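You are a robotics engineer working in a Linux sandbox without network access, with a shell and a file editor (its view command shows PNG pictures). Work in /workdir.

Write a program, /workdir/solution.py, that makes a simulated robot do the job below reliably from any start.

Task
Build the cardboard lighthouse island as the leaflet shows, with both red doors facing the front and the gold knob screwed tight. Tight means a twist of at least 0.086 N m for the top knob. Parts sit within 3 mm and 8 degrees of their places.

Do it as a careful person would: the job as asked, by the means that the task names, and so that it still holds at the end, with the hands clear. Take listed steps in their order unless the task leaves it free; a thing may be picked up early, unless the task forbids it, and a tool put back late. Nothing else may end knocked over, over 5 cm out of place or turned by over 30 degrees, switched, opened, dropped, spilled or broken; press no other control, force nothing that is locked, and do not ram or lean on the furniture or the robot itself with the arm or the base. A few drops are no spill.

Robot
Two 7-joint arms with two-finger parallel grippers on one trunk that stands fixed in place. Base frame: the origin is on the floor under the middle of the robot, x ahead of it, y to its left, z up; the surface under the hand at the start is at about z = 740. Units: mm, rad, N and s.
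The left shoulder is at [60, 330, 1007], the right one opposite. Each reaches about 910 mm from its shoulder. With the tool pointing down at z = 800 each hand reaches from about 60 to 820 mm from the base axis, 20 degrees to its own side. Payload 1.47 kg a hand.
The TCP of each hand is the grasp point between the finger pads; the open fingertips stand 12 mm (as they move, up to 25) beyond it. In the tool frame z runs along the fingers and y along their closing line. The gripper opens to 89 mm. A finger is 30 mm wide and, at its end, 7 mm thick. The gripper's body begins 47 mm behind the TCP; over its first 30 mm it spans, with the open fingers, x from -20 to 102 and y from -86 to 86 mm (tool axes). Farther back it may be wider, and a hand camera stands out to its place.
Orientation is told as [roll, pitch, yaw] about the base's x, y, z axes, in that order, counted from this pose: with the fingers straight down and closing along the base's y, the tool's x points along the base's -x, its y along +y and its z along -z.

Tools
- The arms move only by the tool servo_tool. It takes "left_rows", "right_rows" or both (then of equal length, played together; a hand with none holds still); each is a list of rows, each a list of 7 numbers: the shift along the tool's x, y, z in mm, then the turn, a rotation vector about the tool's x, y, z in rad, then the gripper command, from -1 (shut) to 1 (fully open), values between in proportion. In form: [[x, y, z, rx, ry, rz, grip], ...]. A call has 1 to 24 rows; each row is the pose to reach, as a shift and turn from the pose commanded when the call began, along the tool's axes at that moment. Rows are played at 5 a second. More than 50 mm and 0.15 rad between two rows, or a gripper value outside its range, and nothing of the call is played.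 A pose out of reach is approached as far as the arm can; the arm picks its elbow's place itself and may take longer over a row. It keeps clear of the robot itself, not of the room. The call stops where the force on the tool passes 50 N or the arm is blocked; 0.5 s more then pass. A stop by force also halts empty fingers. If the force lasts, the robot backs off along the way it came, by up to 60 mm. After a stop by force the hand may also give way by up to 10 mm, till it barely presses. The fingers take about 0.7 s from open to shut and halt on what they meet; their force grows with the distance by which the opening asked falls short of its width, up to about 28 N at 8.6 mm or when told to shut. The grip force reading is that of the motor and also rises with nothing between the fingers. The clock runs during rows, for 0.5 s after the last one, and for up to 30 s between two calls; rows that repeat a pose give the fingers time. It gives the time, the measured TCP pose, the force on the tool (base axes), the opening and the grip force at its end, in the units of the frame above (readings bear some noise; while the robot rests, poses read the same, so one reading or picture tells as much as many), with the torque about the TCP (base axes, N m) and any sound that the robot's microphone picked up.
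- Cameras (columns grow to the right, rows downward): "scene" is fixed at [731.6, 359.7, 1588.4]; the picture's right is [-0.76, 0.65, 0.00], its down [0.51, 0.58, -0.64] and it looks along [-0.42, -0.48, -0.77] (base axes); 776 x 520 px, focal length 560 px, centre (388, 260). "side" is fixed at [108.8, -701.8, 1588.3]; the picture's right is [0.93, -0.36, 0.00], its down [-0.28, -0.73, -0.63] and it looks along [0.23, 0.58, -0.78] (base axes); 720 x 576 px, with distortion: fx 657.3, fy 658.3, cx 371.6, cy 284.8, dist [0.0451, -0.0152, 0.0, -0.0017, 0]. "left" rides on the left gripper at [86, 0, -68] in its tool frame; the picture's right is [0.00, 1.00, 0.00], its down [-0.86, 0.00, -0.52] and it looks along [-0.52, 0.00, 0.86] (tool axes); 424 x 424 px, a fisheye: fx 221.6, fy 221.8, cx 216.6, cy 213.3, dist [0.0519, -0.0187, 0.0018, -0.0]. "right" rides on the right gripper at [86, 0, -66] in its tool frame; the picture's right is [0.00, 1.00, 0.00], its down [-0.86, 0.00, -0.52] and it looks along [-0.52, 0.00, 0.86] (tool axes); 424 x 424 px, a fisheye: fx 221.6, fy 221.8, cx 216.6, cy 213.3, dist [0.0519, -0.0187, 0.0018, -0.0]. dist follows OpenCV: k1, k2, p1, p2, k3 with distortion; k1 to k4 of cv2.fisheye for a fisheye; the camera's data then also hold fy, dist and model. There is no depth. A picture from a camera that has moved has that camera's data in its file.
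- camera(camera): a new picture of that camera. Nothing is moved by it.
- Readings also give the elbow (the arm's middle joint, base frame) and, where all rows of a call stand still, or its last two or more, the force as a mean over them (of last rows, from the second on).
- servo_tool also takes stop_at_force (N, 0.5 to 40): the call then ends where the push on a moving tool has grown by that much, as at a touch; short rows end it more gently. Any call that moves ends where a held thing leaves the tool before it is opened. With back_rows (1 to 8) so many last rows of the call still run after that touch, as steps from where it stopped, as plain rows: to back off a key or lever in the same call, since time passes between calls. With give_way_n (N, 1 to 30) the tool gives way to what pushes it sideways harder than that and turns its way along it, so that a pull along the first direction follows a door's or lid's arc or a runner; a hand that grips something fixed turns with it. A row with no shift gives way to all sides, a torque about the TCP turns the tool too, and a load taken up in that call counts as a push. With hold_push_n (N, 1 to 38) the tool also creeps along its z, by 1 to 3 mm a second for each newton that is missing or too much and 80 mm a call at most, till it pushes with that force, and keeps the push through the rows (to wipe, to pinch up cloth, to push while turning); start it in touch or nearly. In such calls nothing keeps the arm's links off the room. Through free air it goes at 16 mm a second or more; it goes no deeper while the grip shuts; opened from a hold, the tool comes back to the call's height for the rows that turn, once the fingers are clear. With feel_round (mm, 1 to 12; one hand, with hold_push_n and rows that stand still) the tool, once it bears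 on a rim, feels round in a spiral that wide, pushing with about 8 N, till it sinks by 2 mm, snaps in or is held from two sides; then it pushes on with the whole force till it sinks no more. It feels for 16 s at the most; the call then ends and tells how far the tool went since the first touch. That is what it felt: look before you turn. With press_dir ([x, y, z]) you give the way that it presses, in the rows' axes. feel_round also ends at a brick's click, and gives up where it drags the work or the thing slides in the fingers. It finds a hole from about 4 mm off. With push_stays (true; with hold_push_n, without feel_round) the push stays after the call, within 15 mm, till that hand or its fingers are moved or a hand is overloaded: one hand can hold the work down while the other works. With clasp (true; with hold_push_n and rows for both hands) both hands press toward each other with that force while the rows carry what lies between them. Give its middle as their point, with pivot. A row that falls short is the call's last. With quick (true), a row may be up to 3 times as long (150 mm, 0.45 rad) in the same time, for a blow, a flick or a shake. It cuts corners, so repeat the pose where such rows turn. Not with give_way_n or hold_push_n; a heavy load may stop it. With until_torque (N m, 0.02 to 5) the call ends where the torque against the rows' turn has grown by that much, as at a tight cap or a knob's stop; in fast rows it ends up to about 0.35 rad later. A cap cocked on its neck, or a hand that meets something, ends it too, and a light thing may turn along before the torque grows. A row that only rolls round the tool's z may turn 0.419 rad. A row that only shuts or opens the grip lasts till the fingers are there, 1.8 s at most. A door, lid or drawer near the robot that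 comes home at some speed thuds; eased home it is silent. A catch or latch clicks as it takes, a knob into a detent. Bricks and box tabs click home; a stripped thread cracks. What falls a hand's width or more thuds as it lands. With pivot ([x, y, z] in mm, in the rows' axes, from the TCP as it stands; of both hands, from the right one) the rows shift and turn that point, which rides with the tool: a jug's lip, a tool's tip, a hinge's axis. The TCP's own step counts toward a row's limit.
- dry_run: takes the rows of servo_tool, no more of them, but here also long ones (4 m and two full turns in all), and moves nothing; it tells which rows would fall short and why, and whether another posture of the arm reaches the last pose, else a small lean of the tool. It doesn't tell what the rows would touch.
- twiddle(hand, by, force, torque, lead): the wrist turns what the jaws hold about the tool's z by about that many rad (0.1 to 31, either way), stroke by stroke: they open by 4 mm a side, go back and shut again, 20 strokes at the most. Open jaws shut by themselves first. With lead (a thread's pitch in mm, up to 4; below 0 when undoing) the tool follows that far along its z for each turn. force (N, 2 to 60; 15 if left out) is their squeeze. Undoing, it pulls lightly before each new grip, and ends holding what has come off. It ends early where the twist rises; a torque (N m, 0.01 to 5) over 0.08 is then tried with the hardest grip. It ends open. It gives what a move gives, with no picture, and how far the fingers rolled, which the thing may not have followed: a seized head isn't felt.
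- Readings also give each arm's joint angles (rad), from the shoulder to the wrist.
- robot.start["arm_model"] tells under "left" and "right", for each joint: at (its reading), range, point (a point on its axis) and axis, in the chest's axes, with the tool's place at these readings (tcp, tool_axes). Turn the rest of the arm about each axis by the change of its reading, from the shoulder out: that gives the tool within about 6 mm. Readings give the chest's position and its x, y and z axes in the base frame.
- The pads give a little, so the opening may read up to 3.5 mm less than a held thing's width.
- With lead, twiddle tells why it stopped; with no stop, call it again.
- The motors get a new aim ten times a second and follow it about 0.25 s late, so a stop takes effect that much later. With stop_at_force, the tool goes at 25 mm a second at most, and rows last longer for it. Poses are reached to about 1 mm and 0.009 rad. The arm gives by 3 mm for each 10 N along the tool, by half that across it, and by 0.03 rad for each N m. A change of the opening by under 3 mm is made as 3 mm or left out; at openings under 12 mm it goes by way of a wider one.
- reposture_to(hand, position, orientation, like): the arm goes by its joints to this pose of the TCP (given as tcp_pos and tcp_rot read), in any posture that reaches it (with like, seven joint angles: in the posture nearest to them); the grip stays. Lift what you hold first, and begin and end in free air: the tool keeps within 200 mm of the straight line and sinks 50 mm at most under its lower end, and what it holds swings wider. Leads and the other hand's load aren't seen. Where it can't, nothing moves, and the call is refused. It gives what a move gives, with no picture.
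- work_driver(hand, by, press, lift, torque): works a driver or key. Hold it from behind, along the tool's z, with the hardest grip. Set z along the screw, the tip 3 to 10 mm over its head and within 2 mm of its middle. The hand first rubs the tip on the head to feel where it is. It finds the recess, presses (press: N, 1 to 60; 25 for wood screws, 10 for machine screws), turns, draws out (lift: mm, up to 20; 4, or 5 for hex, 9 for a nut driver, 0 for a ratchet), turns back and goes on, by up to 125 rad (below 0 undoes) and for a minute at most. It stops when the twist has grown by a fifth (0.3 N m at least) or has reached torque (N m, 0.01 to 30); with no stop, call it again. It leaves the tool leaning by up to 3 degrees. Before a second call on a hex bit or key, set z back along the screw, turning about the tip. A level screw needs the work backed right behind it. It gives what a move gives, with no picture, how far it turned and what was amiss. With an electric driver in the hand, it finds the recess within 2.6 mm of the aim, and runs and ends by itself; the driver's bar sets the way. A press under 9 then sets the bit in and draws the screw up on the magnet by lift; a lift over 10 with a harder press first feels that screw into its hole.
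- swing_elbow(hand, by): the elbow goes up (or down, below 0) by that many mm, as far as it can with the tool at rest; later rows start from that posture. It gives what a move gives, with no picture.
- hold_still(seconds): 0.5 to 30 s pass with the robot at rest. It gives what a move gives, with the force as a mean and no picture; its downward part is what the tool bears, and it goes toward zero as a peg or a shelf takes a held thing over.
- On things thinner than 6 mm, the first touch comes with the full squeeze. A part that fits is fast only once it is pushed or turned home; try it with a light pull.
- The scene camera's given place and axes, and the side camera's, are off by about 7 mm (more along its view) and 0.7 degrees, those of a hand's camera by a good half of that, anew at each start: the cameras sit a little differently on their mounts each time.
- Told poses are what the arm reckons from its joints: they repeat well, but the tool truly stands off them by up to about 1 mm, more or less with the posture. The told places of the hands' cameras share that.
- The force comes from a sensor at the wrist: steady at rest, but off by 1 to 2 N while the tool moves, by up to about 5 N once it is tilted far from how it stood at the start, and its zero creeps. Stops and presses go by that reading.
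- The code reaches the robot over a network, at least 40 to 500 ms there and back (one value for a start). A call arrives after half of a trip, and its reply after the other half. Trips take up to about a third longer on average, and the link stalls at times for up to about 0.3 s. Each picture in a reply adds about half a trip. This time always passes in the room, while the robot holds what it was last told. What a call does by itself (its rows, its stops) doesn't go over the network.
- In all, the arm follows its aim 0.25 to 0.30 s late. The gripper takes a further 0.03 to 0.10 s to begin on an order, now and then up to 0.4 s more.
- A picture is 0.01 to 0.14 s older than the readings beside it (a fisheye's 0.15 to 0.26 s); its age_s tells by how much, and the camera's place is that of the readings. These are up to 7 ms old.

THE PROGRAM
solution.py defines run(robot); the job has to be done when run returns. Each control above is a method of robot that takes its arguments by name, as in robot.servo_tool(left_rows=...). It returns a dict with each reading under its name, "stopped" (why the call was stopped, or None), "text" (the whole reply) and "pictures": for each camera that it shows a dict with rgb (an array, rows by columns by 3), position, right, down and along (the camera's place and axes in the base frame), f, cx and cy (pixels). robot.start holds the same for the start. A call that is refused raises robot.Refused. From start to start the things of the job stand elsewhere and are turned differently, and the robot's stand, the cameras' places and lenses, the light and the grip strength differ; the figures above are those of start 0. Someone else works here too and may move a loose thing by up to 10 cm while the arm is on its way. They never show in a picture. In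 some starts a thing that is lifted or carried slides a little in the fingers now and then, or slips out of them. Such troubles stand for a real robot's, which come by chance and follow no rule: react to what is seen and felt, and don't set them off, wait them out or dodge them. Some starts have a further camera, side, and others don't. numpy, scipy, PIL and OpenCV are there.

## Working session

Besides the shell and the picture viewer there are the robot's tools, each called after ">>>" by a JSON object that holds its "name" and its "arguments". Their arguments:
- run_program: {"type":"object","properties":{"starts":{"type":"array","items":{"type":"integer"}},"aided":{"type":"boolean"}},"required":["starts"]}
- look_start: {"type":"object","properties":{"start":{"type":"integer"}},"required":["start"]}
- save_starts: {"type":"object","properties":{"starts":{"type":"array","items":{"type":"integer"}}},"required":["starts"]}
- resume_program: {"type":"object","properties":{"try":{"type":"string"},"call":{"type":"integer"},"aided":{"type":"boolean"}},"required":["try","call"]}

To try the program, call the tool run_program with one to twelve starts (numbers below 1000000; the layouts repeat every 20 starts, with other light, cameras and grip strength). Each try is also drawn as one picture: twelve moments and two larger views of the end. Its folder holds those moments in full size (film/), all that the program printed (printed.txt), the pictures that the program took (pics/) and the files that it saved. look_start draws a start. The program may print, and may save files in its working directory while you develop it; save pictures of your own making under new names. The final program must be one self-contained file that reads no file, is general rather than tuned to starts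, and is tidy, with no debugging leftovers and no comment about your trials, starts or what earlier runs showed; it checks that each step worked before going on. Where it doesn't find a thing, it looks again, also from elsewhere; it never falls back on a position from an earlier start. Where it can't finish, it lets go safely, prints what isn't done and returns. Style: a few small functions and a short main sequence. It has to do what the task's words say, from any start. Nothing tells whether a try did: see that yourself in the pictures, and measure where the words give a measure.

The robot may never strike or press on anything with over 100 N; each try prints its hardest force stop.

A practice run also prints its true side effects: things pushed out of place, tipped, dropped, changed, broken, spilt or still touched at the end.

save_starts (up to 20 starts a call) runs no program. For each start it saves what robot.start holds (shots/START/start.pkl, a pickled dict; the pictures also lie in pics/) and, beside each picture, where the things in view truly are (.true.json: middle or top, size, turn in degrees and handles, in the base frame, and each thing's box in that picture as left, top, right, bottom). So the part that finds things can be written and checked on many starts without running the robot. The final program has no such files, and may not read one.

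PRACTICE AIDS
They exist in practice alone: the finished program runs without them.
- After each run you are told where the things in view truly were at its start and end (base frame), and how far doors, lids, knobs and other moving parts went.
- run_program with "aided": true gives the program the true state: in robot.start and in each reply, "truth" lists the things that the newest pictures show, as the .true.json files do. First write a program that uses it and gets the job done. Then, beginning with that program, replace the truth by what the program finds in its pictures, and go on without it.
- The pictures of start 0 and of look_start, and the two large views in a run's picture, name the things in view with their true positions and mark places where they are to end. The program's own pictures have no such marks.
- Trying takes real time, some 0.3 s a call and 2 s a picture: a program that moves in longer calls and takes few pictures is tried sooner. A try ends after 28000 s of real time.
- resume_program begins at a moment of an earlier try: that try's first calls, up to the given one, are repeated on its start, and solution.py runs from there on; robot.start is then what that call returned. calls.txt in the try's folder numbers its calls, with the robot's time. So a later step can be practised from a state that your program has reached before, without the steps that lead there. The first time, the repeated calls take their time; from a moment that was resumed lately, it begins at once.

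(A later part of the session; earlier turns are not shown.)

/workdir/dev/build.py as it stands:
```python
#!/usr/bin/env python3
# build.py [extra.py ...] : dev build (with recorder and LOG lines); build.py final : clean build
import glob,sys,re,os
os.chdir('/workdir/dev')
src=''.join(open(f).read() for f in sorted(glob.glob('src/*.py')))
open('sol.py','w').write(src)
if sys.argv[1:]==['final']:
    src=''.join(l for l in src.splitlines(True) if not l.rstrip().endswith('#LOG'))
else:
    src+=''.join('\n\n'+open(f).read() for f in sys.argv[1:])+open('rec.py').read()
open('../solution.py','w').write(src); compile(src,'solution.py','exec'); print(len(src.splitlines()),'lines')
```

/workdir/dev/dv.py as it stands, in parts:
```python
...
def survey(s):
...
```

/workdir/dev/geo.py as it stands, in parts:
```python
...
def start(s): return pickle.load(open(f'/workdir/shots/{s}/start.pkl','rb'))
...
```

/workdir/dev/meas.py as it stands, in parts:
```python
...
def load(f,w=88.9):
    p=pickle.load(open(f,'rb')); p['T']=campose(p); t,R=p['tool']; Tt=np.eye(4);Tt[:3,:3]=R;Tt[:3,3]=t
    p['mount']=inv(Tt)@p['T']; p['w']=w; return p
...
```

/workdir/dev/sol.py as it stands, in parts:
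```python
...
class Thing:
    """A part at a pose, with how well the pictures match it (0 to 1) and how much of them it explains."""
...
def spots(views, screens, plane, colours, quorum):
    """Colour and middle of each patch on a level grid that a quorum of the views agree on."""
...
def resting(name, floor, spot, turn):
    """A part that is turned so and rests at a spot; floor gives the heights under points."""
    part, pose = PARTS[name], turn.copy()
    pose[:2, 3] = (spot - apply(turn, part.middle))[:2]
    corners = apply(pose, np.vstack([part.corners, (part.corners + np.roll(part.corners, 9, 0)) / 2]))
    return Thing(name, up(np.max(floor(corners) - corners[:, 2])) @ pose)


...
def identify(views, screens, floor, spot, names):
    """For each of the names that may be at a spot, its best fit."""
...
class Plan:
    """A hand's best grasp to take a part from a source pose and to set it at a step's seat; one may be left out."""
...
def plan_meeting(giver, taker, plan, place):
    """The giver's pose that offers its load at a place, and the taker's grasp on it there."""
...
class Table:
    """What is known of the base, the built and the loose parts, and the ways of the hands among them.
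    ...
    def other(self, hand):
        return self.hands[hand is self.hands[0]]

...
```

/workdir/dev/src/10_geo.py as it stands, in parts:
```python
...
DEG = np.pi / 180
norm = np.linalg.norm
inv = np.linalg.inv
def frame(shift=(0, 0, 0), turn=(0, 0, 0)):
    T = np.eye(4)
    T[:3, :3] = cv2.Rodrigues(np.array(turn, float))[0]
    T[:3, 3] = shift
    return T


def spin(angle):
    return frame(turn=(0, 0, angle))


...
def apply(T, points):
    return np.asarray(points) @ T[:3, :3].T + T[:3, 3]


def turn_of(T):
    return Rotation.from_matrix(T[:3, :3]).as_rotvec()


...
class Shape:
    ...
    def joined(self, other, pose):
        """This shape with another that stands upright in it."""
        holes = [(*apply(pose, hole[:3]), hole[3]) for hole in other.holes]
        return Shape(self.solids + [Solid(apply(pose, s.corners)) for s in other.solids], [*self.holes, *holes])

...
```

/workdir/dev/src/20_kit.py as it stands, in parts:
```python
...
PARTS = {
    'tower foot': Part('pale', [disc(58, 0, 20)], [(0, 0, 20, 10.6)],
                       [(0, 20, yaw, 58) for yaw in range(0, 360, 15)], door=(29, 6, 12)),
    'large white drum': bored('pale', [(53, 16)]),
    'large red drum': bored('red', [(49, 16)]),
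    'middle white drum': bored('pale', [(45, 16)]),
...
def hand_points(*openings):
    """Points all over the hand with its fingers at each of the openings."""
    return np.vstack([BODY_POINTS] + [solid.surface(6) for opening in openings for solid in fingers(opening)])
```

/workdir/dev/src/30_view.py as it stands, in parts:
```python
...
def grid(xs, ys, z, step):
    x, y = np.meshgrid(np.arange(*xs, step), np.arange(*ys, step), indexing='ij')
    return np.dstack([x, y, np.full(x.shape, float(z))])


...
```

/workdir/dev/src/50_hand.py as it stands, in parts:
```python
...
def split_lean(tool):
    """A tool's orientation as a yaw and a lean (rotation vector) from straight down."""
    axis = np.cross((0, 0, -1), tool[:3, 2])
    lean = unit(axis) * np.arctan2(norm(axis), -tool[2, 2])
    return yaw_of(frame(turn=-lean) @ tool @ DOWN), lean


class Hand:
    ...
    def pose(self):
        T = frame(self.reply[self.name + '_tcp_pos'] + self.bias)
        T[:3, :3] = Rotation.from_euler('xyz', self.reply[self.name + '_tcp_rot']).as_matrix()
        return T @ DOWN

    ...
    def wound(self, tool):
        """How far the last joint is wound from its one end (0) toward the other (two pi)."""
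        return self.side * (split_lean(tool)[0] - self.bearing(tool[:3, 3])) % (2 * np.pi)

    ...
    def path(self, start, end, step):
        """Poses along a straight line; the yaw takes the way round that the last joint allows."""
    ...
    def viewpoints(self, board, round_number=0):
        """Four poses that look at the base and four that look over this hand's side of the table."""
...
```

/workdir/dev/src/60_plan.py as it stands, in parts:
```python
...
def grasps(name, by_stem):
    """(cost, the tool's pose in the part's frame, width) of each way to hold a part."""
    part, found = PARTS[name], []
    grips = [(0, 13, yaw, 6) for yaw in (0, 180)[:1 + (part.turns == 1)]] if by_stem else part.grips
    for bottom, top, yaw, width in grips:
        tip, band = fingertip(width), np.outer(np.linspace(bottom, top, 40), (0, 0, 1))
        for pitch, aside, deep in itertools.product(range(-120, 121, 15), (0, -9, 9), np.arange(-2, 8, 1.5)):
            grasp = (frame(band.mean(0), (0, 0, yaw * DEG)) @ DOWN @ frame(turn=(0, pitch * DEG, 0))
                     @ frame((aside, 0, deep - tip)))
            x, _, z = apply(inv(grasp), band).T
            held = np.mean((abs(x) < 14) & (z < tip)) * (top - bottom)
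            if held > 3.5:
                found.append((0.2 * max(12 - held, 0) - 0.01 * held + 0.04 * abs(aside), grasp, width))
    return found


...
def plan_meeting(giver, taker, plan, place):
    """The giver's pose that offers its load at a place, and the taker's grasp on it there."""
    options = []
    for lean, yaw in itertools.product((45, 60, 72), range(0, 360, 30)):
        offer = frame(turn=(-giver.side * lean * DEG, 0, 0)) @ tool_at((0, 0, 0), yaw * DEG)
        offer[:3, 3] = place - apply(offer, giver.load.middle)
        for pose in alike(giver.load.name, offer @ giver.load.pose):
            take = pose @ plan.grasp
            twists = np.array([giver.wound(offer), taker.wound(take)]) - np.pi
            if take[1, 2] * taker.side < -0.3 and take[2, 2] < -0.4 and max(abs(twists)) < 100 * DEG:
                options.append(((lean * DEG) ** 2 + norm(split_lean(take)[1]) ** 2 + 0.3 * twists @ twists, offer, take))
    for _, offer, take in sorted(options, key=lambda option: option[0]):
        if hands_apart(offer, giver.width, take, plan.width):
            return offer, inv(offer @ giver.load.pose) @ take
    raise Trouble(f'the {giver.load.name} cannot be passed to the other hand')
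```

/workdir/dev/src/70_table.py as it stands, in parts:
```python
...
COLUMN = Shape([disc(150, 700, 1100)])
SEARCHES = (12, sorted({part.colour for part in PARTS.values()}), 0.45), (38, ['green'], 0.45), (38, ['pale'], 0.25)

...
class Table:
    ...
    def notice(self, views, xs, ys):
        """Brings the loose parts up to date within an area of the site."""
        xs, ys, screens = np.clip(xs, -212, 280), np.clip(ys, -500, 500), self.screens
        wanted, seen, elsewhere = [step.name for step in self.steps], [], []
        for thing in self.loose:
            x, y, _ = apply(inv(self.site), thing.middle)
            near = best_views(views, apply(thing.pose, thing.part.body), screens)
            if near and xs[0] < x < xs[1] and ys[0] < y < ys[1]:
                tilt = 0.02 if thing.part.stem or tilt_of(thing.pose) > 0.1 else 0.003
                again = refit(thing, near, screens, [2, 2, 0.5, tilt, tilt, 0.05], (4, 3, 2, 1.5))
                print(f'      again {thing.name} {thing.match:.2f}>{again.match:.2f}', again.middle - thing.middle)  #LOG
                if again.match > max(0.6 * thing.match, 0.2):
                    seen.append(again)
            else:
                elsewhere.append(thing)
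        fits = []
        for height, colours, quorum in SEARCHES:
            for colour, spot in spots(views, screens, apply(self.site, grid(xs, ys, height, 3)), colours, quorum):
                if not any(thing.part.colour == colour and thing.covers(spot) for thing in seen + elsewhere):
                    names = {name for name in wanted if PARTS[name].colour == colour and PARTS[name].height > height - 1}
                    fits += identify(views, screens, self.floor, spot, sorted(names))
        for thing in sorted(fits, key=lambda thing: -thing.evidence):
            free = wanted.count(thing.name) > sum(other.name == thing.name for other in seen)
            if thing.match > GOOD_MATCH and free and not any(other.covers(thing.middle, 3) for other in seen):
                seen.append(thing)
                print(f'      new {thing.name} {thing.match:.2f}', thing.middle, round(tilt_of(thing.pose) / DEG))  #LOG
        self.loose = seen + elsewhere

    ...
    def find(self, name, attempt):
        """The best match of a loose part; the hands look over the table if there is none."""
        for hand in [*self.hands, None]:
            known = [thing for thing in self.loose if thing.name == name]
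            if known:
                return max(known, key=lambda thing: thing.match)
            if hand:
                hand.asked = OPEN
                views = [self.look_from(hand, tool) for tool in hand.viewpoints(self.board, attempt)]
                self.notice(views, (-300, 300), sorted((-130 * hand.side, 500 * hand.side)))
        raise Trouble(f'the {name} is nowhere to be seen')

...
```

```bash
cd /workdir/dev && cat > t_ho.py <<'E'
import sys; sys.path.insert(0,'/workdir/dev')
from dv import *
class R: pass
r=R(); r.start=pickle.load(open(f'/workdir/shots/0/start.pkl','rb'))
t=Table(r); t.site=t.board=frame((515,-50,749)); st=t.steps[16]
for s in t.steps[:16]: t.model=t.model.joined(PARTS[s.name],s.place)
room=t.room()
for g in t.hands:
  k=t.other(g); q=Plan(k,room,st,seat=t.board@st.place); print('taker',inv(q.grasp)[:3,3],inv(q.grasp)[:3,2])
  for yaw in range(0,360,45):
    th=resting('fir tree',t.floor,np.array([450,g.side*300,760]),spin(yaw*DEG)@frame(turn=(0,114*DEG,0)))
    p=Plan(g,room,st,th.pose,by_stem=True)
    if not p: print(yaw,'none'); continue
    g.load=Thing(th.name,inv(p.grasp)); g.width=6
    pts=apply(p.grasp,hand_points(6,16)); top=pts[norm(pts[:,:2],axis=1)<30][:,2].max()
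    try:
        o,gr=plan_meeting(g,k,q,np.array([330,0,1069.])); tk=o@g.load.pose@gr; m=[round(norm(split_lean(x)[1])/DEG) for x in (o,tk)],round(g.wound(o)/DEG),round(k.wound(tk)/DEG)
    except Trouble: m='FAIL'
    print(g.name,yaw,round(p.cost,1),round(norm(split_lean(p.take)[1])/DEG),g.load.pose[:3,3],g.load.pose[:3,2],'top',round(top,1),m); g.load=None
E
python3 t_ho.py
cat > t_s10.py <<'E'
import sys; sys.path.insert(0,'/workdir/dev')
from dv import *
class R: pass
for s in (10,1,3,11):
  r=R(); r.start=pickle.load(open(f'/workdir/shots/0/start.pkl','rb'))
  board,views=survey(s); t=Table(r); t.site=t.board=frame(board[:3,3])
  for c,p in spots(views,t.screens,apply(t.site,grid((60,150),(-380,-250),38,3)),['pale'],.25):
    print(s,apply(inv(t.site),p),[(round(x.match,2),round(x.evidence),apply(inv(t.site),x.pose[:3,3]),turn_of(x.pose)/DEG) for x in identify(views,t.screens,t.floor,p,['sail'])])
E
python3 t_s10.py
```

```text
taker [ 6.73  0.   42.71] [-0.26  0.   -0.97]
left 0 0.3 6 [ 3.37  0.   14.37] [0.87 0.   0.5 ] top 15.4 ([60, 46], 137, 153)
left 45 0.3 6 [ 3.37  0.   14.37] [0.87 0.   0.5 ] top 15.4 ([60, 46], 137, 153)
left 90 0.3 6 [-3.37  0.   17.37] [-0.87  0.    0.5 ] top 13.9 ([72, 60], 255, 193)
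left 135 0.3 6 [-3.37  0.   17.37] [-0.87  0.    0.5 ] top 13.9 ([72, 60], 255, 193)
left 180 0.3 6 [-3.37  0.   17.37] [-0.87  0.    0.5 ] top 13.9 ([72, 60], 255, 193)
left 225 0.3 6 [-3.37  0.   17.37] [-0.87  0.    0.5 ] top 13.9 ([72, 60], 255, 193)
left 270 0.3 6 [-3.37  0.   17.37] [-0.87  0.    0.5 ] top 13.9 ([72, 60], 255, 193)
left 315 0.3 6 [ 3.37  0.   14.37] [0.87 0.   0.5 ] top 15.4 ([60, 46], 137, 153)
taker [ 6.73  0.   42.71] [-0.26  0.   -0.97]
right 0 0.3 6 [ 3.37  0.   14.37] [0.87 0.   0.5 ] top 15.4 ([60, 46], 137, 153)
right 45 0.3 6 [ 3.37  0.   14.37] [0.87 0.   0.5 ] top 15.4 ([60, 46], 137, 153)
right 90 0.3 6 [-3.37  0.   17.37] [-0.87  0.    0.5 ] top 13.9 ([72, 60], 255, 193)
right 135 0.3 6 [-3.37  0.   17.37] [-0.87  0.    0.5 ] top 13.9 ([72, 60], 255, 193)
right 180 0.3 6 [-3.37  0.   17.37] [-0.87  0.    0.5 ] top 13.9 ([72, 60], 255, 193)
right 225 0.3 6 [-3.37  0.   17.37] [-0.87  0.    0.5 ] top 13.9 ([72, 60], 255, 193)
right 270 0.3 6 [-3.37  0.   17.37] [-0.87  0.    0.5 ] top 13.9 ([72, 60], 255, 193)
right 315 0.3 6 [ 3.37  0.   14.37] [0.87 0.   0.5 ] top 15.4 ([60, 46], 137, 153)
1 [ 114.   -316.45   38.  ] [(np.float64(0.43), 81, array([ 111.08, -300.52,    6.06]), array([ 2.17, -0.66, -0.83]))]
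3 [ 112.88 -316.25   38.  ] [(np.float64(0.38), 60, array([ 107.77, -301.25,    6.38]), array([ 0.56,  1.1 , -0.79]))]
11 [ 112.64 -316.18   38.  ] [(np.float64(0.41), 53, array([ 109.71, -300.49,    4.79]), array([2.19, 1.32, 3.26]))]
```

```bash
cd /workdir/dev && cat > ed.py <<'E'
def sub(p,a,b):
    p='/workdir/dev/src/'+p; s=open(p).read(); assert s.count(a)==1,(p,a,s.count(a)); open(p,'w').write(s.replace(a,b))
def cut(p,a,b,new):
    p='/workdir/dev/src/'+p; s=open(p).read(); i=s.index(a); j=s.index(b,i) if b else len(s); open(p,'w').write(s[:i]+new+s[j:])
E
python3 - <<'E'
from ed import *
sub('70_table.py',"(38, ['pale'], 0.25)","(38, ['pale'], 0.15)")
sub('70_table.py',"""        for height, colours, quorum in SEARCHES:
""","""        for height, colours, quorum in SEARCHES[:2 if any(thing.name == 'sail' for thing in seen + elsewhere) else 3]:
""")
sub('70_table.py',"hand.viewpoints(self.board, attempt)","hand.viewpoints(self.board, attempt + 1)")
sub('60_plan.py',"itertools.product((45, 60, 72), range(0, 360, 30))","itertools.product((30, 45, 60, 72), range(0, 360, 30))")
sub('60_plan.py',"""            if held > 3.5:
                found.append((0.2 * max(12 - held, 0) - 0.01 * held + 0.04 * abs(aside), grasp, width))""","""            awkward = 1.5 * (grasp[2, 0] < 0) + 3 * abs(grasp[2, 2] - 0.45) if by_stem else 0
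            if held > 3.5:
                found.append((0.2 * max(12 - held, 0) - 0.01 * held + 0.04 * abs(aside) + awkward, grasp, width))""")
E
sed -i "s/o,gr=plan_meeting(g,k,q,np.array(\[330,0,1069.\])); tk/print('       ',g.load.pose[:3,3],g.load.pose[:3,2],inv(q.grasp)[:3,3],inv(q.grasp)[:3,2]); o,gr=plan_meeting(g,k,q,np.array([330,0,1069.])); tk/" t_plan.py
python3 build.py && (timeout 550 python3 t_plan.py 10 3 11 > /tmp/a.txt 2>&1 & timeout 550 python3 t_plan.py 14 19 12 > /tmp/b.txt 2>&1; wait; cat /tmp/a.txt /tmp/b.txt)
```

```text
1431 lines
== 10 20 17 missing []
    sail 0.31 [ 108.87 -300.98    5.55] [ 1.4  -0.07  2.08]
    chimney pot 0.36 chimney pot [-0.9   0.27 -0.41] 0 0
== 3 20 24 missing []
    sail 0.38 [ 108.27 -300.81    6.63] [ 1.07  0.51 -1.12]
        [-5.63  0.   21.87] [0.87 0.   0.5 ] [ 6.73  0.   42.71] [-0.26  0.   -0.97]
    stem right 1.5 6 [-5.63  0.   21.87] [0.87 0.   0.5 ] meet [60, 47] 137 166 0.2
== 11 20 23 missing []
    lantern drum 0.58 lantern drum [ 0.44 -1.05 -2.71] 21 21
    fir tree 0.5 fir tree [ 1.67 -1.43 -1.89] 115 113
    sail 0.41 [ 109.98 -300.8     4.54] [1.9  0.95 3.1 ]
    cottage roof 0.35 cottage roof [2.68 0.07 4.49] 20 14
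    chimney pot 0.49 chimney pot [-0.31  0.36  2.51] 5 0
        [ 3.37  0.   14.37] [0.87 0.   0.5 ] [ 6.73  0.   42.71] [-0.26  0.   -0.97]
    stem right 0.5 5 [ 3.37  0.   14.37] [0.87 0.   0.5 ] meet [60, 46] 137 153 0.2
        [-5.63  0.   21.87] [0.87 0.   0.5 ] [ 2.27  0.   44.21] [ 0.26  0.   -0.97]
    stem left 2.7 10 [-5.63  0.   21.87] [0.87 0.   0.5 ] meet [60, 60] 168 239 0.4
== 14 20 19 missing []
    sail 0.53 [ 109.64 -300.95    6.1 ] [ 1.66  0.35 -2.58]
== 19 20 19 missing []
    sail 0.47 [ 109.55 -301.2     5.16] [ 1.22  0.1  -2.11]
== 12 20 19 missing []
    sail 0.52 [ 109.5  -300.26    6.86] [ 1.46 -0.12 -2.42]
        [ 2.72  0.   21.94] [0.97 0.   0.26] [ 0.    0.   48.09] [-0.  0. -1.]
    stem right 1.7 13 [ 2.72  0.   21.94] [0.97 0.   0.26] meet [60, 45] 137 185 0.4
```

```bash
cd /workdir/dev && cat >> rec.py <<'E'
import builtins as _bi
def print(*a, **k):
    with open('log.txt', 'a') as f: _bi.print(*a, file=f)
    if not str(a[0]).startswith((' ', '==', 'left', 'right')): _bi.print(*a)
E
python3 build.py
```

```text
1435 lines
```

>>> {"name": "run_program", "arguments": {"starts": [0,3,11,12,10,5]}}

```text
start 0: the program crashed; ended at 75 s after 40 calls; force stops 0; side effects: none; picture: runs/019_start0/film.png
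truly, at the start (base frame, mm): tower foot middle [355.0, 90.0, 759.0], turned -20.0 degrees; large white drum middle [440.0, 185.0, 757.0], turned -90.0 degrees; large red drum middle [270.0, -295.0, 757.0], turned -90.0 degrees; middle white drum middle [419.0, -294.0, 757.0], turned 101.0 degrees; middle red drum middle [251.0, 89.0, 757.0], turned -180.0 degrees; small white drum middle [352.0, 223.0, 757.0], turned -13.0 degrees; small red drum middle [379.0, -376.0, 757.0], turned 125.0 degrees; gallery disc middle [270.0, 185.0, 755.0], turned -90.0 degrees; lantern drum middle [267.0, -434.0, 759.0], turned -111.0 degrees; tower roof middle [440.0, 85.0, 757.0], turned -90.0 degrees; cottage middle [341.0, -289.0, 761.0], turned -92.0 degrees; cottage roof middle [443.0, -432.0, 757.0], turned -75.0 degrees; chimney pot middle [497.0, 188.0, 757.0], turned -171.0 degrees; chimney pot middle [237.0, -217.0, 757.0], turned -67.0 degrees; fir tree middle [525.0, -300.0, 783.0], turned -90.0 degrees; fir tree middle [609.0, -406.0, 777.0], turned 12.0 degrees
truly, at the end (base frame, mm): tower foot middle [355.0, 90.0, 759.0], turned -20.0 degrees; large white drum middle [440.0, 185.0, 757.0], turned -90.0 degrees; large red drum middle [270.0, -295.0, 757.0], turned -90.0 degrees; middle white drum middle [419.0, -294.0, 757.0], turned 101.0 degrees; middle red drum middle [251.0, 89.0, 757.0], turned -180.0 degrees; small white drum middle [352.0, 223.0, 757.0], turned -13.0 degrees; small red drum middle [379.0, -376.0, 757.0], turned 125.0 degrees; gallery disc middle [270.0, 185.0, 755.0], turned -90.0 degrees; lantern drum middle [267.0, -434.0, 759.0], turned -111.0 degrees; tower roof middle [440.0, 85.0, 757.0], turned -90.0 degrees; cottage middle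 [341.0, -289.0, 761.0], turned -92.0 degrees; cottage roof middle [443.0, -432.0, 757.0], turned -75.0 degrees; chimney pot middle [497.0, 188.0, 757.0], turned -171.0 degrees; chimney pot middle [237.0, -217.0, 757.0], turned -67.0 degrees; fir tree middle [525.0, -300.0, 783.0], turned -90.0 degrees; fir tree middle [609.0, -406.0, 777.0], turned 12.0 degrees
Traceback (most recent call last):
  File "solution.py", line 1415, in run
    _run(_Rec(robot))
    ~~~~^^^^^^^^^^^^^
  File "solution.py", line 1385, in run
    finish(table)
    ~~~~~~^^^^^^^
  File "solution.py", line 1392, in finish
    save_state(table, len(table.steps))  #LOG
    ~~~~~~~~~~^^^^^^^^^^^^^^^^^^^^^^^^^
  File "solution.py", line 1429, in save_state
    _pk.dump((robot.n, table, more), open(f'state_{tag}.pkl', 'wb'))
    ~~~~~~~~^^^^^^^^^^^^^^^^^^^^^^^^^^^^^^^^^^^^^^^^^^^^^^^^^^^^^^^^
_pickle.PicklingError: Can't pickle <class '<run_path>.Step'>: import of module '<run_path>' failed

start 3: the program crashed; ended at 80 s after 40 calls; force stops 0; side effects: none; picture: runs/019_start3/film.png
truly, at the start (base frame, mm): tower foot middle [405.0, 140.0, 759.0], turned -20.0 degrees; large white drum middle [468.0, 255.0, 757.0], turned -95.0 degrees; large red drum middle [283.0, -238.0, 757.0], turned -137.0 degrees; middle white drum middle [476.0, -268.0, 757.0], turned 163.0 degrees; middle red drum middle [320.0, 162.0, 757.0], turned -15.0 degrees; small white drum middle [305.0, 91.0, 757.0], turned 78.0 degrees; small red drum middle [370.0, -414.0, 757.0], turned -139.0 degrees; gallery disc middle [552.0, 278.0, 755.0], turned -76.0 degrees; lantern drum middle [400.0, -333.0, 759.0], turned -86.0 degrees; tower roof middle [490.0, 135.0, 757.0], turned -90.0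 degrees; cottage middle [399.0, -224.0, 761.0], turned 114.0 degrees; cottage roof middle [661.0, -400.0, 757.0], turned -22.0 degrees; chimney pot middle [588.0, 220.0, 757.0], turned 116.0 degrees; chimney pot middle [348.0, -179.0, 757.0], turned 165.0 degrees; fir tree middle [481.0, -201.0, 765.0], turned -29.0 degrees; fir tree middle [465.0, -418.0, 768.0], turned 17.0 degrees
truly, at the end (base frame, mm): tower foot middle [405.0, 140.0, 759.0], turned -20.0 degrees; large white drum middle [468.0, 255.0, 757.0], turned -95.0 degrees; large red drum middle [283.0, -238.0, 757.0], turned -137.0 degrees; middle white drum middle [476.0, -268.0, 757.0], turned 163.0 degrees; middle red drum middle [320.0, 162.0, 757.0], turned -15.0 degrees; small white drum middle [305.0, 91.0, 757.0], turned 78.0 degrees; small red drum middle [370.0, -414.0, 757.0], turned -139.0 degrees; gallery disc middle [552.0, 278.0, 755.0], turned -76.0 degrees; lantern drum middle [400.0, -333.0, 759.0], turned -86.0 degrees; tower roof middle [490.0, 135.0, 757.0], turned -90.0 degrees; cottage middle [399.0, -224.0, 761.0], turned 114.0 degrees; cottage roof middle [661.0, -400.0, 757.0], turned -22.0 degrees; chimney pot middle [588.0, 220.0, 757.0], turned 116.0 degrees; chimney pot middle [348.0, -179.0, 757.0], turned 165.0 degrees; fir tree middle [481.0, -201.0, 765.0], turned -29.0 degrees; fir tree middle [465.0, -418.0, 768.0], turned 17.0 degrees
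Traceback (most recent call last):
  File "solution.py", line 1415, in run
    _run(_Rec(robot))
    ~~~~^^^^^^^^^^^^^
  File "solution.py", line 1385, in run
    finish(table)
    ~~~~~~^^^^^^^
  File "solution.py", line 1392, in finish
    save_state(table, len(table.steps))  #LOG
    ~~~~~~~~~~^^^^^^^^^^^^^^^^^^^^^^^^^
  File "solution.py", line 1429, in save_state
    _pk.dump((robot.n, table, more), open(f'state_{tag}.pkl', 'wb'))
    ~~~~~~~~^^^^^^^^^^^^^^^^^^^^^^^^^^^^^^^^^^^^^^^^^^^^^^^^^^^^^^^^
_pickle.PicklingError: Can't pickle <class '<run_path>.Step'>: import of module '<run_path>' failed

start 11: the program crashed; ended at 76 s after 41 calls; force stops 0; side effects: none; picture: runs/019_start11/film.png
truly, at the start (base frame, mm): tower foot middle [418.0, 287.0, 759.0], turned -99.0 degrees; large white drum middle [490.0, 335.0, 757.0], turned -90.0 degrees; large red drum middle [279.0, -180.0, 757.0], turned -57.0 degrees; middle white drum middle [490.0, -145.0, 757.0], turned -90.0 degrees; middle red drum middle [315.0, 225.0, 757.0], turned 90.0 degrees; small white drum middle [422.0, 367.0, 757.0], turned -13.0 degrees; small red drum middle [380.0, -221.0, 757.0], turned -138.0 degrees; gallery disc middle [328.0, 347.0, 755.0], turned 135.0 degrees; lantern drum middle [409.0, -328.0, 755.0], turned 32.0 degrees; tower roof middle [551.0, 226.0, 757.0], turned 77.0 degrees; cottage middle [405.0, -150.0, 761.0], turned -110.0 degrees; cottage roof middle [290.0, -323.0, 755.0], turned -105.0 degrees; chimney pot middle [593.0, 141.0, 757.0], turned -81.0 degrees; chimney pot middle [350.0, -52.0, 757.0], turned -86.0 degrees; fir tree middle [584.0, -34.0, 765.0], turned 14.0 degrees; fir tree middle [529.0, -371.0, 756.0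], turned -5.0 degrees
truly, at the end (base frame, mm): tower foot middle [418.0, 287.0, 759.0], turned -99.0 degrees; large white drum middle [490.0, 335.0, 757.0], turned -90.0 degrees; large red drum middle [279.0, -180.0, 757.0], turned -57.0 degrees; middle white drum middle [490.0, -145.0, 757.0], turned -90.0 degrees; middle red drum middle [315.0, 225.0, 757.0], turned 90.0 degrees; small white drum middle [422.0, 367.0, 757.0], turned -13.0 degrees; small red drum middle [380.0, -221.0, 757.0], turned -138.0 degrees; gallery disc middle [328.0, 347.0, 755.0], turned 135.0 degrees; lantern drum middle [409.0, -328.0, 755.0], turned 32.0 degrees; tower roof middle [551.0, 226.0, 757.0], turned 77.0 degrees; cottage middle [405.0, -150.0, 761.0], turned -110.0 degrees; cottage roof middle [290.0, -323.0, 755.0], turned -105.0 degrees; chimney pot middle [593.0, 141.0, 757.0], turned -81.0 degrees; chimney pot middle [350.0, -52.0, 757.0], turned -86.0 degrees; fir tree middle [584.0, -34.0, 765.0], turned 14.0 degrees; fir tree middle [529.0, -371.0, 756.0], turned -5.0 degrees
Traceback (most recent call last):
  File "solution.py", line 1415, in run
    _run(_Rec(robot))
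    ~~~~^^^^^^^^^^^^^
  File "solution.py", line 1385, in run
    finish(table)
    ~~~~~~^^^^^^^
  File "solution.py", line 1392, in finish
    save_state(table, len(table.steps))  #LOG
    ~~~~~~~~~~^^^^^^^^^^^^^^^^^^^^^^^^^
  File "solution.py", line 1429, in save_state
    _pk.dump((robot.n, table, more), open(f'state_{tag}.pkl', 'wb'))
    ~~~~~~~~^^^^^^^^^^^^^^^^^^^^^^^^^^^^^^^^^^^^^^^^^^^^^^^^^^^^^^^^
_pickle.PicklingError: Can't pickle <class '<run_path>.Step'>: import of module '<run_path>' failed

start 12: the program crashed; ended at 86 s after 40 calls; force stops 0; side effects: none; picture: runs/019_start12/film.png
truly, at the start (base frame, mm): tower foot middle [547.0, 51.0, 759.0], turned -94.0 degrees; large white drum middle [540.0, 135.0, 757.0], turned -90.0 degrees; large red drum middle [383.0, -317.0, 757.0], turned -14.0 degrees; middle white drum middle [565.0, -326.0, 757.0], turned -4.0 degrees; middle red drum middle [368.0, 70.0, 757.0], turned -148.0 degrees; small white drum middle [632.0, 115.0, 757.0], turned -38.0 degrees; small red drum middle [485.0, -522.0, 754.0], turned 78.0 degrees; gallery disc middle [364.0, 169.0, 755.0], turned 7.0 degrees; lantern drum middle [324.0, -411.0, 759.0], turned -156.0 degrees; tower roof middle [470.0, 141.0, 757.0], turned -60.0 degrees; cottage middle [482.0, -335.0, 761.0], turned 67.0 degrees; cottage roof middle [482.0, -440.0, 757.0], turned -178.0 degrees; chimney pot middle [599.0, 187.0, 757.0], turned -7.0 degrees; chimney pot middle [352.0, -232.0, 757.0], turned 54.0 degrees; fir tree middle [555.0, -376.0, 765.0], turned -57.0 degrees; fir tree middle [367.0, -497.0, 777.0], turned -163.0 degrees
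truly, at the end (base frame, mm): tower foot middle [547.0, 51.0, 759.0], turned -94.0 degrees; large white drum middle [540.0, 135.0, 757.0], turned -90.0 degrees; large red drum middle [383.0, -317.0, 757.0], turned -14.0 degrees; middle white drum middle [565.0, -326.0, 757.0], turned -4.0 degrees; middle red drum middle [368.0, 70.0, 757.0], turned -148.0 degrees; small white drum middle [632.0, 115.0, 757.0], turned -38.0 degrees; small red drum middle [485.0, -522.0, 754.0], turned 78.0 degrees; gallery disc middle [364.0, 169.0, 755.0], turned 7.0 degrees; lantern drum middle [324.0, -411.0, 759.0], turned -156.0 degrees; tower roof middle [470.0, 141.0, 757.0], turned -60.0 degrees; cottage middle [482.0, -335.0, 761.0], turned 67.0 degrees; cottage roof middle [482.0, -440.0, 757.0], turned -178.0 degrees; chimney pot middle [599.0, 187.0, 757.0], turned -7.0 degrees; chimney pot middle [352.0, -232.0, 757.0], turned 54.0 degrees; fir tree middle [555.0, -376.0, 765.0], turned -57.0 degrees; fir tree middle [367.0, -497.0, 777.0], turned -163.0 degrees
Traceback (most recent call last):
  File "solution.py", line 1415, in run
    _run(_Rec(robot))
    ~~~~^^^^^^^^^^^^^
  File "solution.py", line 1385, in run
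    finish(table)
    ~~~~~~^^^^^^^
  File "solution.py", line 1392, in finish
    save_state(table, len(table.steps))  #LOG
    ~~~~~~~~~~^^^^^^^^^^^^^^^^^^^^^^^^^
  File "solution.py", line 1429, in save_state
    _pk.dump((robot.n, table, more), open(f'state_{tag}.pkl', 'wb'))
    ~~~~~~~~^^^^^^^^^^^^^^^^^^^^^^^^^^^^^^^^^^^^^^^^^^^^^^^^^^^^^^^^
_pickle.PicklingError: Can't pickle <class '<run_path>.Step'>: import of module '<run_path>' failed

start 10: the program crashed; ended at 88 s after 40 calls; force stops 0; side effects: none; picture: runs/019_start10/film.png
truly, at the start (base frame, mm): tower foot middle [344.0, 215.0, 759.0], turned 40.0 degrees; large white drum middle [366.0, 88.0, 757.0], turned 79.0 degrees; large red drum middle [232.0, -287.0, 757.0], turned -110.0 degrees; middle white drum middle [439.0, -295.0, 757.0], turned -90.0 degrees; middle red drum middle [271.0, 117.0, 757.0], turned 0.0 degrees; small white drum middle [252.0, 36.0, 757.0], turned 151.0 degrees; small red drum middle [255.0, -381.0, 757.0], turned -63.0 degrees; gallery disc middle [249.0, 210.0, 755.0], turned -116.0 degrees; lantern drum middle [288.0, -443.0, 759.0], turned 166.0 degrees; tower roof middle [440.0, 85.0, 757.0], turned -90.0 degrees; cottage middle [367.0, -299.0, 761.0], turned -23.0 degrees; cottage roof middle [424.0, -459.0, 757.0], turned 101.0 degrees; chimney pot middle [539.0, 148.0, 757.0], turned 104.0 degrees; chimney pot middle [264.0, -225.0, 757.0], turned -24.0 degrees; fir tree middle [477.0, -290.0, 767.0], turned -59.0 degrees; fir tree middle [587.0, -381.0, 777.0], turned -93.0 degrees
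truly, at the end (base frame, mm): tower foot middle [344.0, 215.0, 759.0], turned 40.0 degrees; large white drum middle [366.0, 88.0, 757.0], turned 79.0 degrees; large red drum middle [232.0, -287.0, 757.0], turned -110.0 degrees; middle white drum middle [439.0, -295.0, 757.0], turned -90.0 degrees; middle red drum middle [271.0, 117.0, 757.0], turned 0.0 degrees; small white drum middle [252.0, 36.0, 757.0], turned 151.0 degrees; small red drum middle [255.0, -381.0, 757.0], turned -63.0 degrees; gallery disc middle [249.0, 210.0, 755.0], turned -116.0 degrees; lantern drum middle [288.0, -443.0, 759.0], turned 166.0 degrees; tower roof middle [440.0, 85.0, 757.0], turned -90.0 degrees; cottage middle [367.0, -299.0, 761.0], turned -23.0 degrees; cottage roof middle [424.0, -459.0, 757.0], turned 101.0 degrees; chimney pot middle [539.0, 148.0, 757.0], turned 104.0 degrees; chimney pot middle [264.0, -225.0, 757.0], turned -24.0 degrees; fir tree middle [477.0, -290.0, 767.0], turned -59.0 degrees; fir tree middle [587.0, -381.0, 777.0], turned -93.0 degrees
Traceback (most recent call last):
  File "solution.py", line 1415, in run
    _run(_Rec(robot))
    ~~~~^^^^^^^^^^^^^
  File "solution.py", line 1385, in run
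    finish(table)
    ~~~~~~^^^^^^^
  File "solution.py", line 1392, in finish
    save_state(table, len(table.steps))  #LOG
    ~~~~~~~~~~^^^^^^^^^^^^^^^^^^^^^^^^^
  File "solution.py", line 1429, in save_state
    _pk.dump((robot.n, table, more), open(f'state_{tag}.pkl', 'wb'))
    ~~~~~~~~^^^^^^^^^^^^^^^^^^^^^^^^^^^^^^^^^^^^^^^^^^^^^^^^^^^^^^^^
_pickle.PicklingError: Can't pickle <class '<run_path>.Step'>: import of module '<run_path>' failed

start 5: the program crashed; ended at 83 s after 40 calls; force stops 0; side effects: none; picture: runs/019_start5/film.png
truly, at the start (base frame, mm): tower foot middle [327.0, 69.0, 759.0], turned -162.0 degrees; large white drum middle [452.0, 211.0, 757.0], turned 93.0 degrees; large red drum middle [245.0, -280.0, 757.0], turned 101.0 degrees; middle white drum middle [439.0, -318.0, 757.0], turned 94.0 degrees; middle red drum middle [250.0, 72.0, 757.0], turned 21.0 degrees; small white drum middle [377.0, 199.0, 757.0], turned -22.0 degrees; small red drum middle [441.0, -460.0, 757.0], turned -180.0 degrees; gallery disc middle [248.0, 177.0, 755.0], turned 64.0 degrees; lantern drum middle [215.0, -404.0, 759.0], turned -64.0 degrees; tower roof middle [440.0, 85.0, 757.0], turned -90.0 degrees; cottage middle [327.0, -301.0, 761.0], turned 69.0 degrees; cottage roof middle [440.0, -395.0, 757.0], turned -75.0 degrees; chimney pot middle [465.0, 130.0, 757.0], turned 64.0 degrees; chimney pot middle [277.0, -221.0, 757.0], turned 93.0 degrees; fir tree middle [220.0, -211.0, 777.0], turned 28.0 degrees; fir tree middle [337.0, -522.0, 756.0], turned -81.0 degrees
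truly, at the end (base frame, mm): tower foot middle [327.0, 69.0, 759.0], turned -162.0 degrees; large white drum middle [452.0, 211.0, 757.0], turned 93.0 degrees; large red drum middle [245.0, -280.0, 757.0], turned 101.0 degrees; middle white drum middle [439.0, -318.0, 757.0], turned 94.0 degrees; middle red drum middle [250.0, 72.0, 757.0], turned 21.0 degrees; small white drum middle [377.0, 199.0, 757.0], turned -22.0 degrees; small red drum middle [441.0, -460.0, 757.0], turned -180.0 degrees; gallery disc middle [248.0, 177.0, 755.0], turned 64.0 degrees; lantern drum middle [215.0, -404.0, 759.0], turned -64.0 degrees; tower roof middle [440.0, 85.0, 757.0], turned -90.0 degrees; cottage middle [327.0, -301.0, 761.0], turned 69.0 degrees; cottage roof middle [440.0, -395.0, 757.0], turned -75.0 degrees; chimney pot middle [465.0, 130.0, 757.0], turned 64.0 degrees; chimney pot middle [277.0, -221.0, 757.0], turned 93.0 degrees; fir tree middle [220.0, -211.0, 777.0], turned 28.0 degrees; fir tree middle [337.0, -522.0, 756.0], turned -81.0 degrees
Traceback (most recent call last):
  File "solution.py", line 1415, in run
    _run(_Rec(robot))
    ~~~~^^^^^^^^^^^^^
  File "solution.py", line 1385, in run
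    finish(table)
    ~~~~~~^^^^^^^
  File "solution.py", line 1392, in finish
    save_state(table, len(table.steps))  #LOG
    ~~~~~~~~~~^^^^^^^^^^^^^^^^^^^^^^^^^
  File "solution.py", line 1429, in save_state
    _pk.dump((robot.n, table, more), open(f'state_{tag}.pkl', 'wb'))
    ~~~~~~~~^^^^^^^^^^^^^^^^^^^^^^^^^^^^^^^^^^^^^^^^^^^^^^^^^^^^^^^^
_pickle.PicklingError: Can't pickle <class '<run_path>.Step'>: import of module '<run_path>' failed
```

```bash
cd /workdir/dev; ls; ls src; cat rec.py; cat build.py; wc -l src/*.py
```

```text
base.pkl
base2.pkl
basic.py
build.py
dv.py
ed.py
exp.py
geo.py
m1.py
m2.py
m3.py
m4.py
m5.py
m6.py
m7.py
meas.py
rec.py
say.py
show.py
sol.py
src
t_det.py
t_ho.py
t_k.py
t_knob.py
t_knob2.py
t_knob3.py
t_knob4.py
t_knob5.py
t_plan.py
t_s10.py
t_sail.py
t_survey.py
t_tr.py
x.py
10_geo.py
20_kit.py
30_view.py
40_find.py
50_hand.py
60_plan.py
70_table.py
80_job.py


# ---- dev recorder
import pickle as _pk, time as _tm, traceback as _tb
np.set_printoptions(precision=2, suppress=True, linewidth=170)
class _Rec:
    def __init__(s, r):
        s._r = r; s.start = r.start; s.Refused = r.Refused; s.n = 0; s.f = open('rec.pkl', 'wb'); _pk.dump(('start', {}, r.start), s.f)
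    def __getattr__(s, k):
        def call(**kw):
            try: rep = getattr(s._r, k)(**kw)
            except s.Refused as e:
                _pk.dump((k, kw, 'REFUSED ' + str(e)), s.f); s.f.flush(); raise
            s.n += 1; _pk.dump((k, kw, rep), s.f); s.f.flush(); return rep
        return call
_run = run
def run(robot):
    _run(_Rec(robot))
import types as _ty, sys as _sy
_m = _ty.ModuleType('sol'); _m.__dict__.update(globals()); _sy.modules['sol'] = _m
for _c in (Table, Hand, Thing, Part, Shape, Solid, Plan, View): _c.__module__ = 'sol'
def load_state(robot, path):
    n, table, more = _pk.load(open('/workdir/runs/' + path, 'rb')); robot.n = n
    for h in table.hands: h.robot = robot
    for t in table.loose + [m for m in more if isinstance(m, Thing)]: t.part = PARTS[t.name]
    return (table, *more)
def save_state(table, tag, *more):
    robot = table.hands[0].robot
    for h in table.hands: h.robot = None
    views = table.views; table.views = []
    open('states.txt', 'a').write(f'{tag} {robot.n}\n')
    _pk.dump((robot.n, table, more), open(f'state_{tag}.pkl', 'wb'))
    for h in table.hands: h.robot = robot
    table.views = views
import builtins as _bi
def print(*a, **k):
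    with open('log.txt', 'a') as f: _bi.print(*a, file=f)
    if not str(a[0]).startswith((' ', '==', 'left', 'right')): _bi.print(*a)
#!/usr/bin/env python3
# build.py [extra.py ...] : dev build (with recorder and LOG lines); build.py final : clean build
import glob,sys,re,os
os.chdir('/workdir/dev')
src=''.join(open(f).read() for f in sorted(glob.glob('src/*.py')))
open('sol.py','w').write(src)
if sys.argv[1:]==['final']:
    src=''.join(l for l in src.splitlines(True) if not l.rstrip().endswith('#LOG'))
else:
    src+=''.join('\n\n'+open(f).read() for f in sys.argv[1:])+open('rec.py').read()
open('../solution.py','w').write(src); compile(src,'solution.py','exec'); print(len(src.splitlines()),'lines')
  170 src/10_geo.py
  129 src/20_kit.py
  204 src/30_view.py
  134 src/40_find.py
  193 src/50_hand.py
  128 src/60_plan.py
  179 src/70_table.py
  260 src/80_job.py
 1397 total
```

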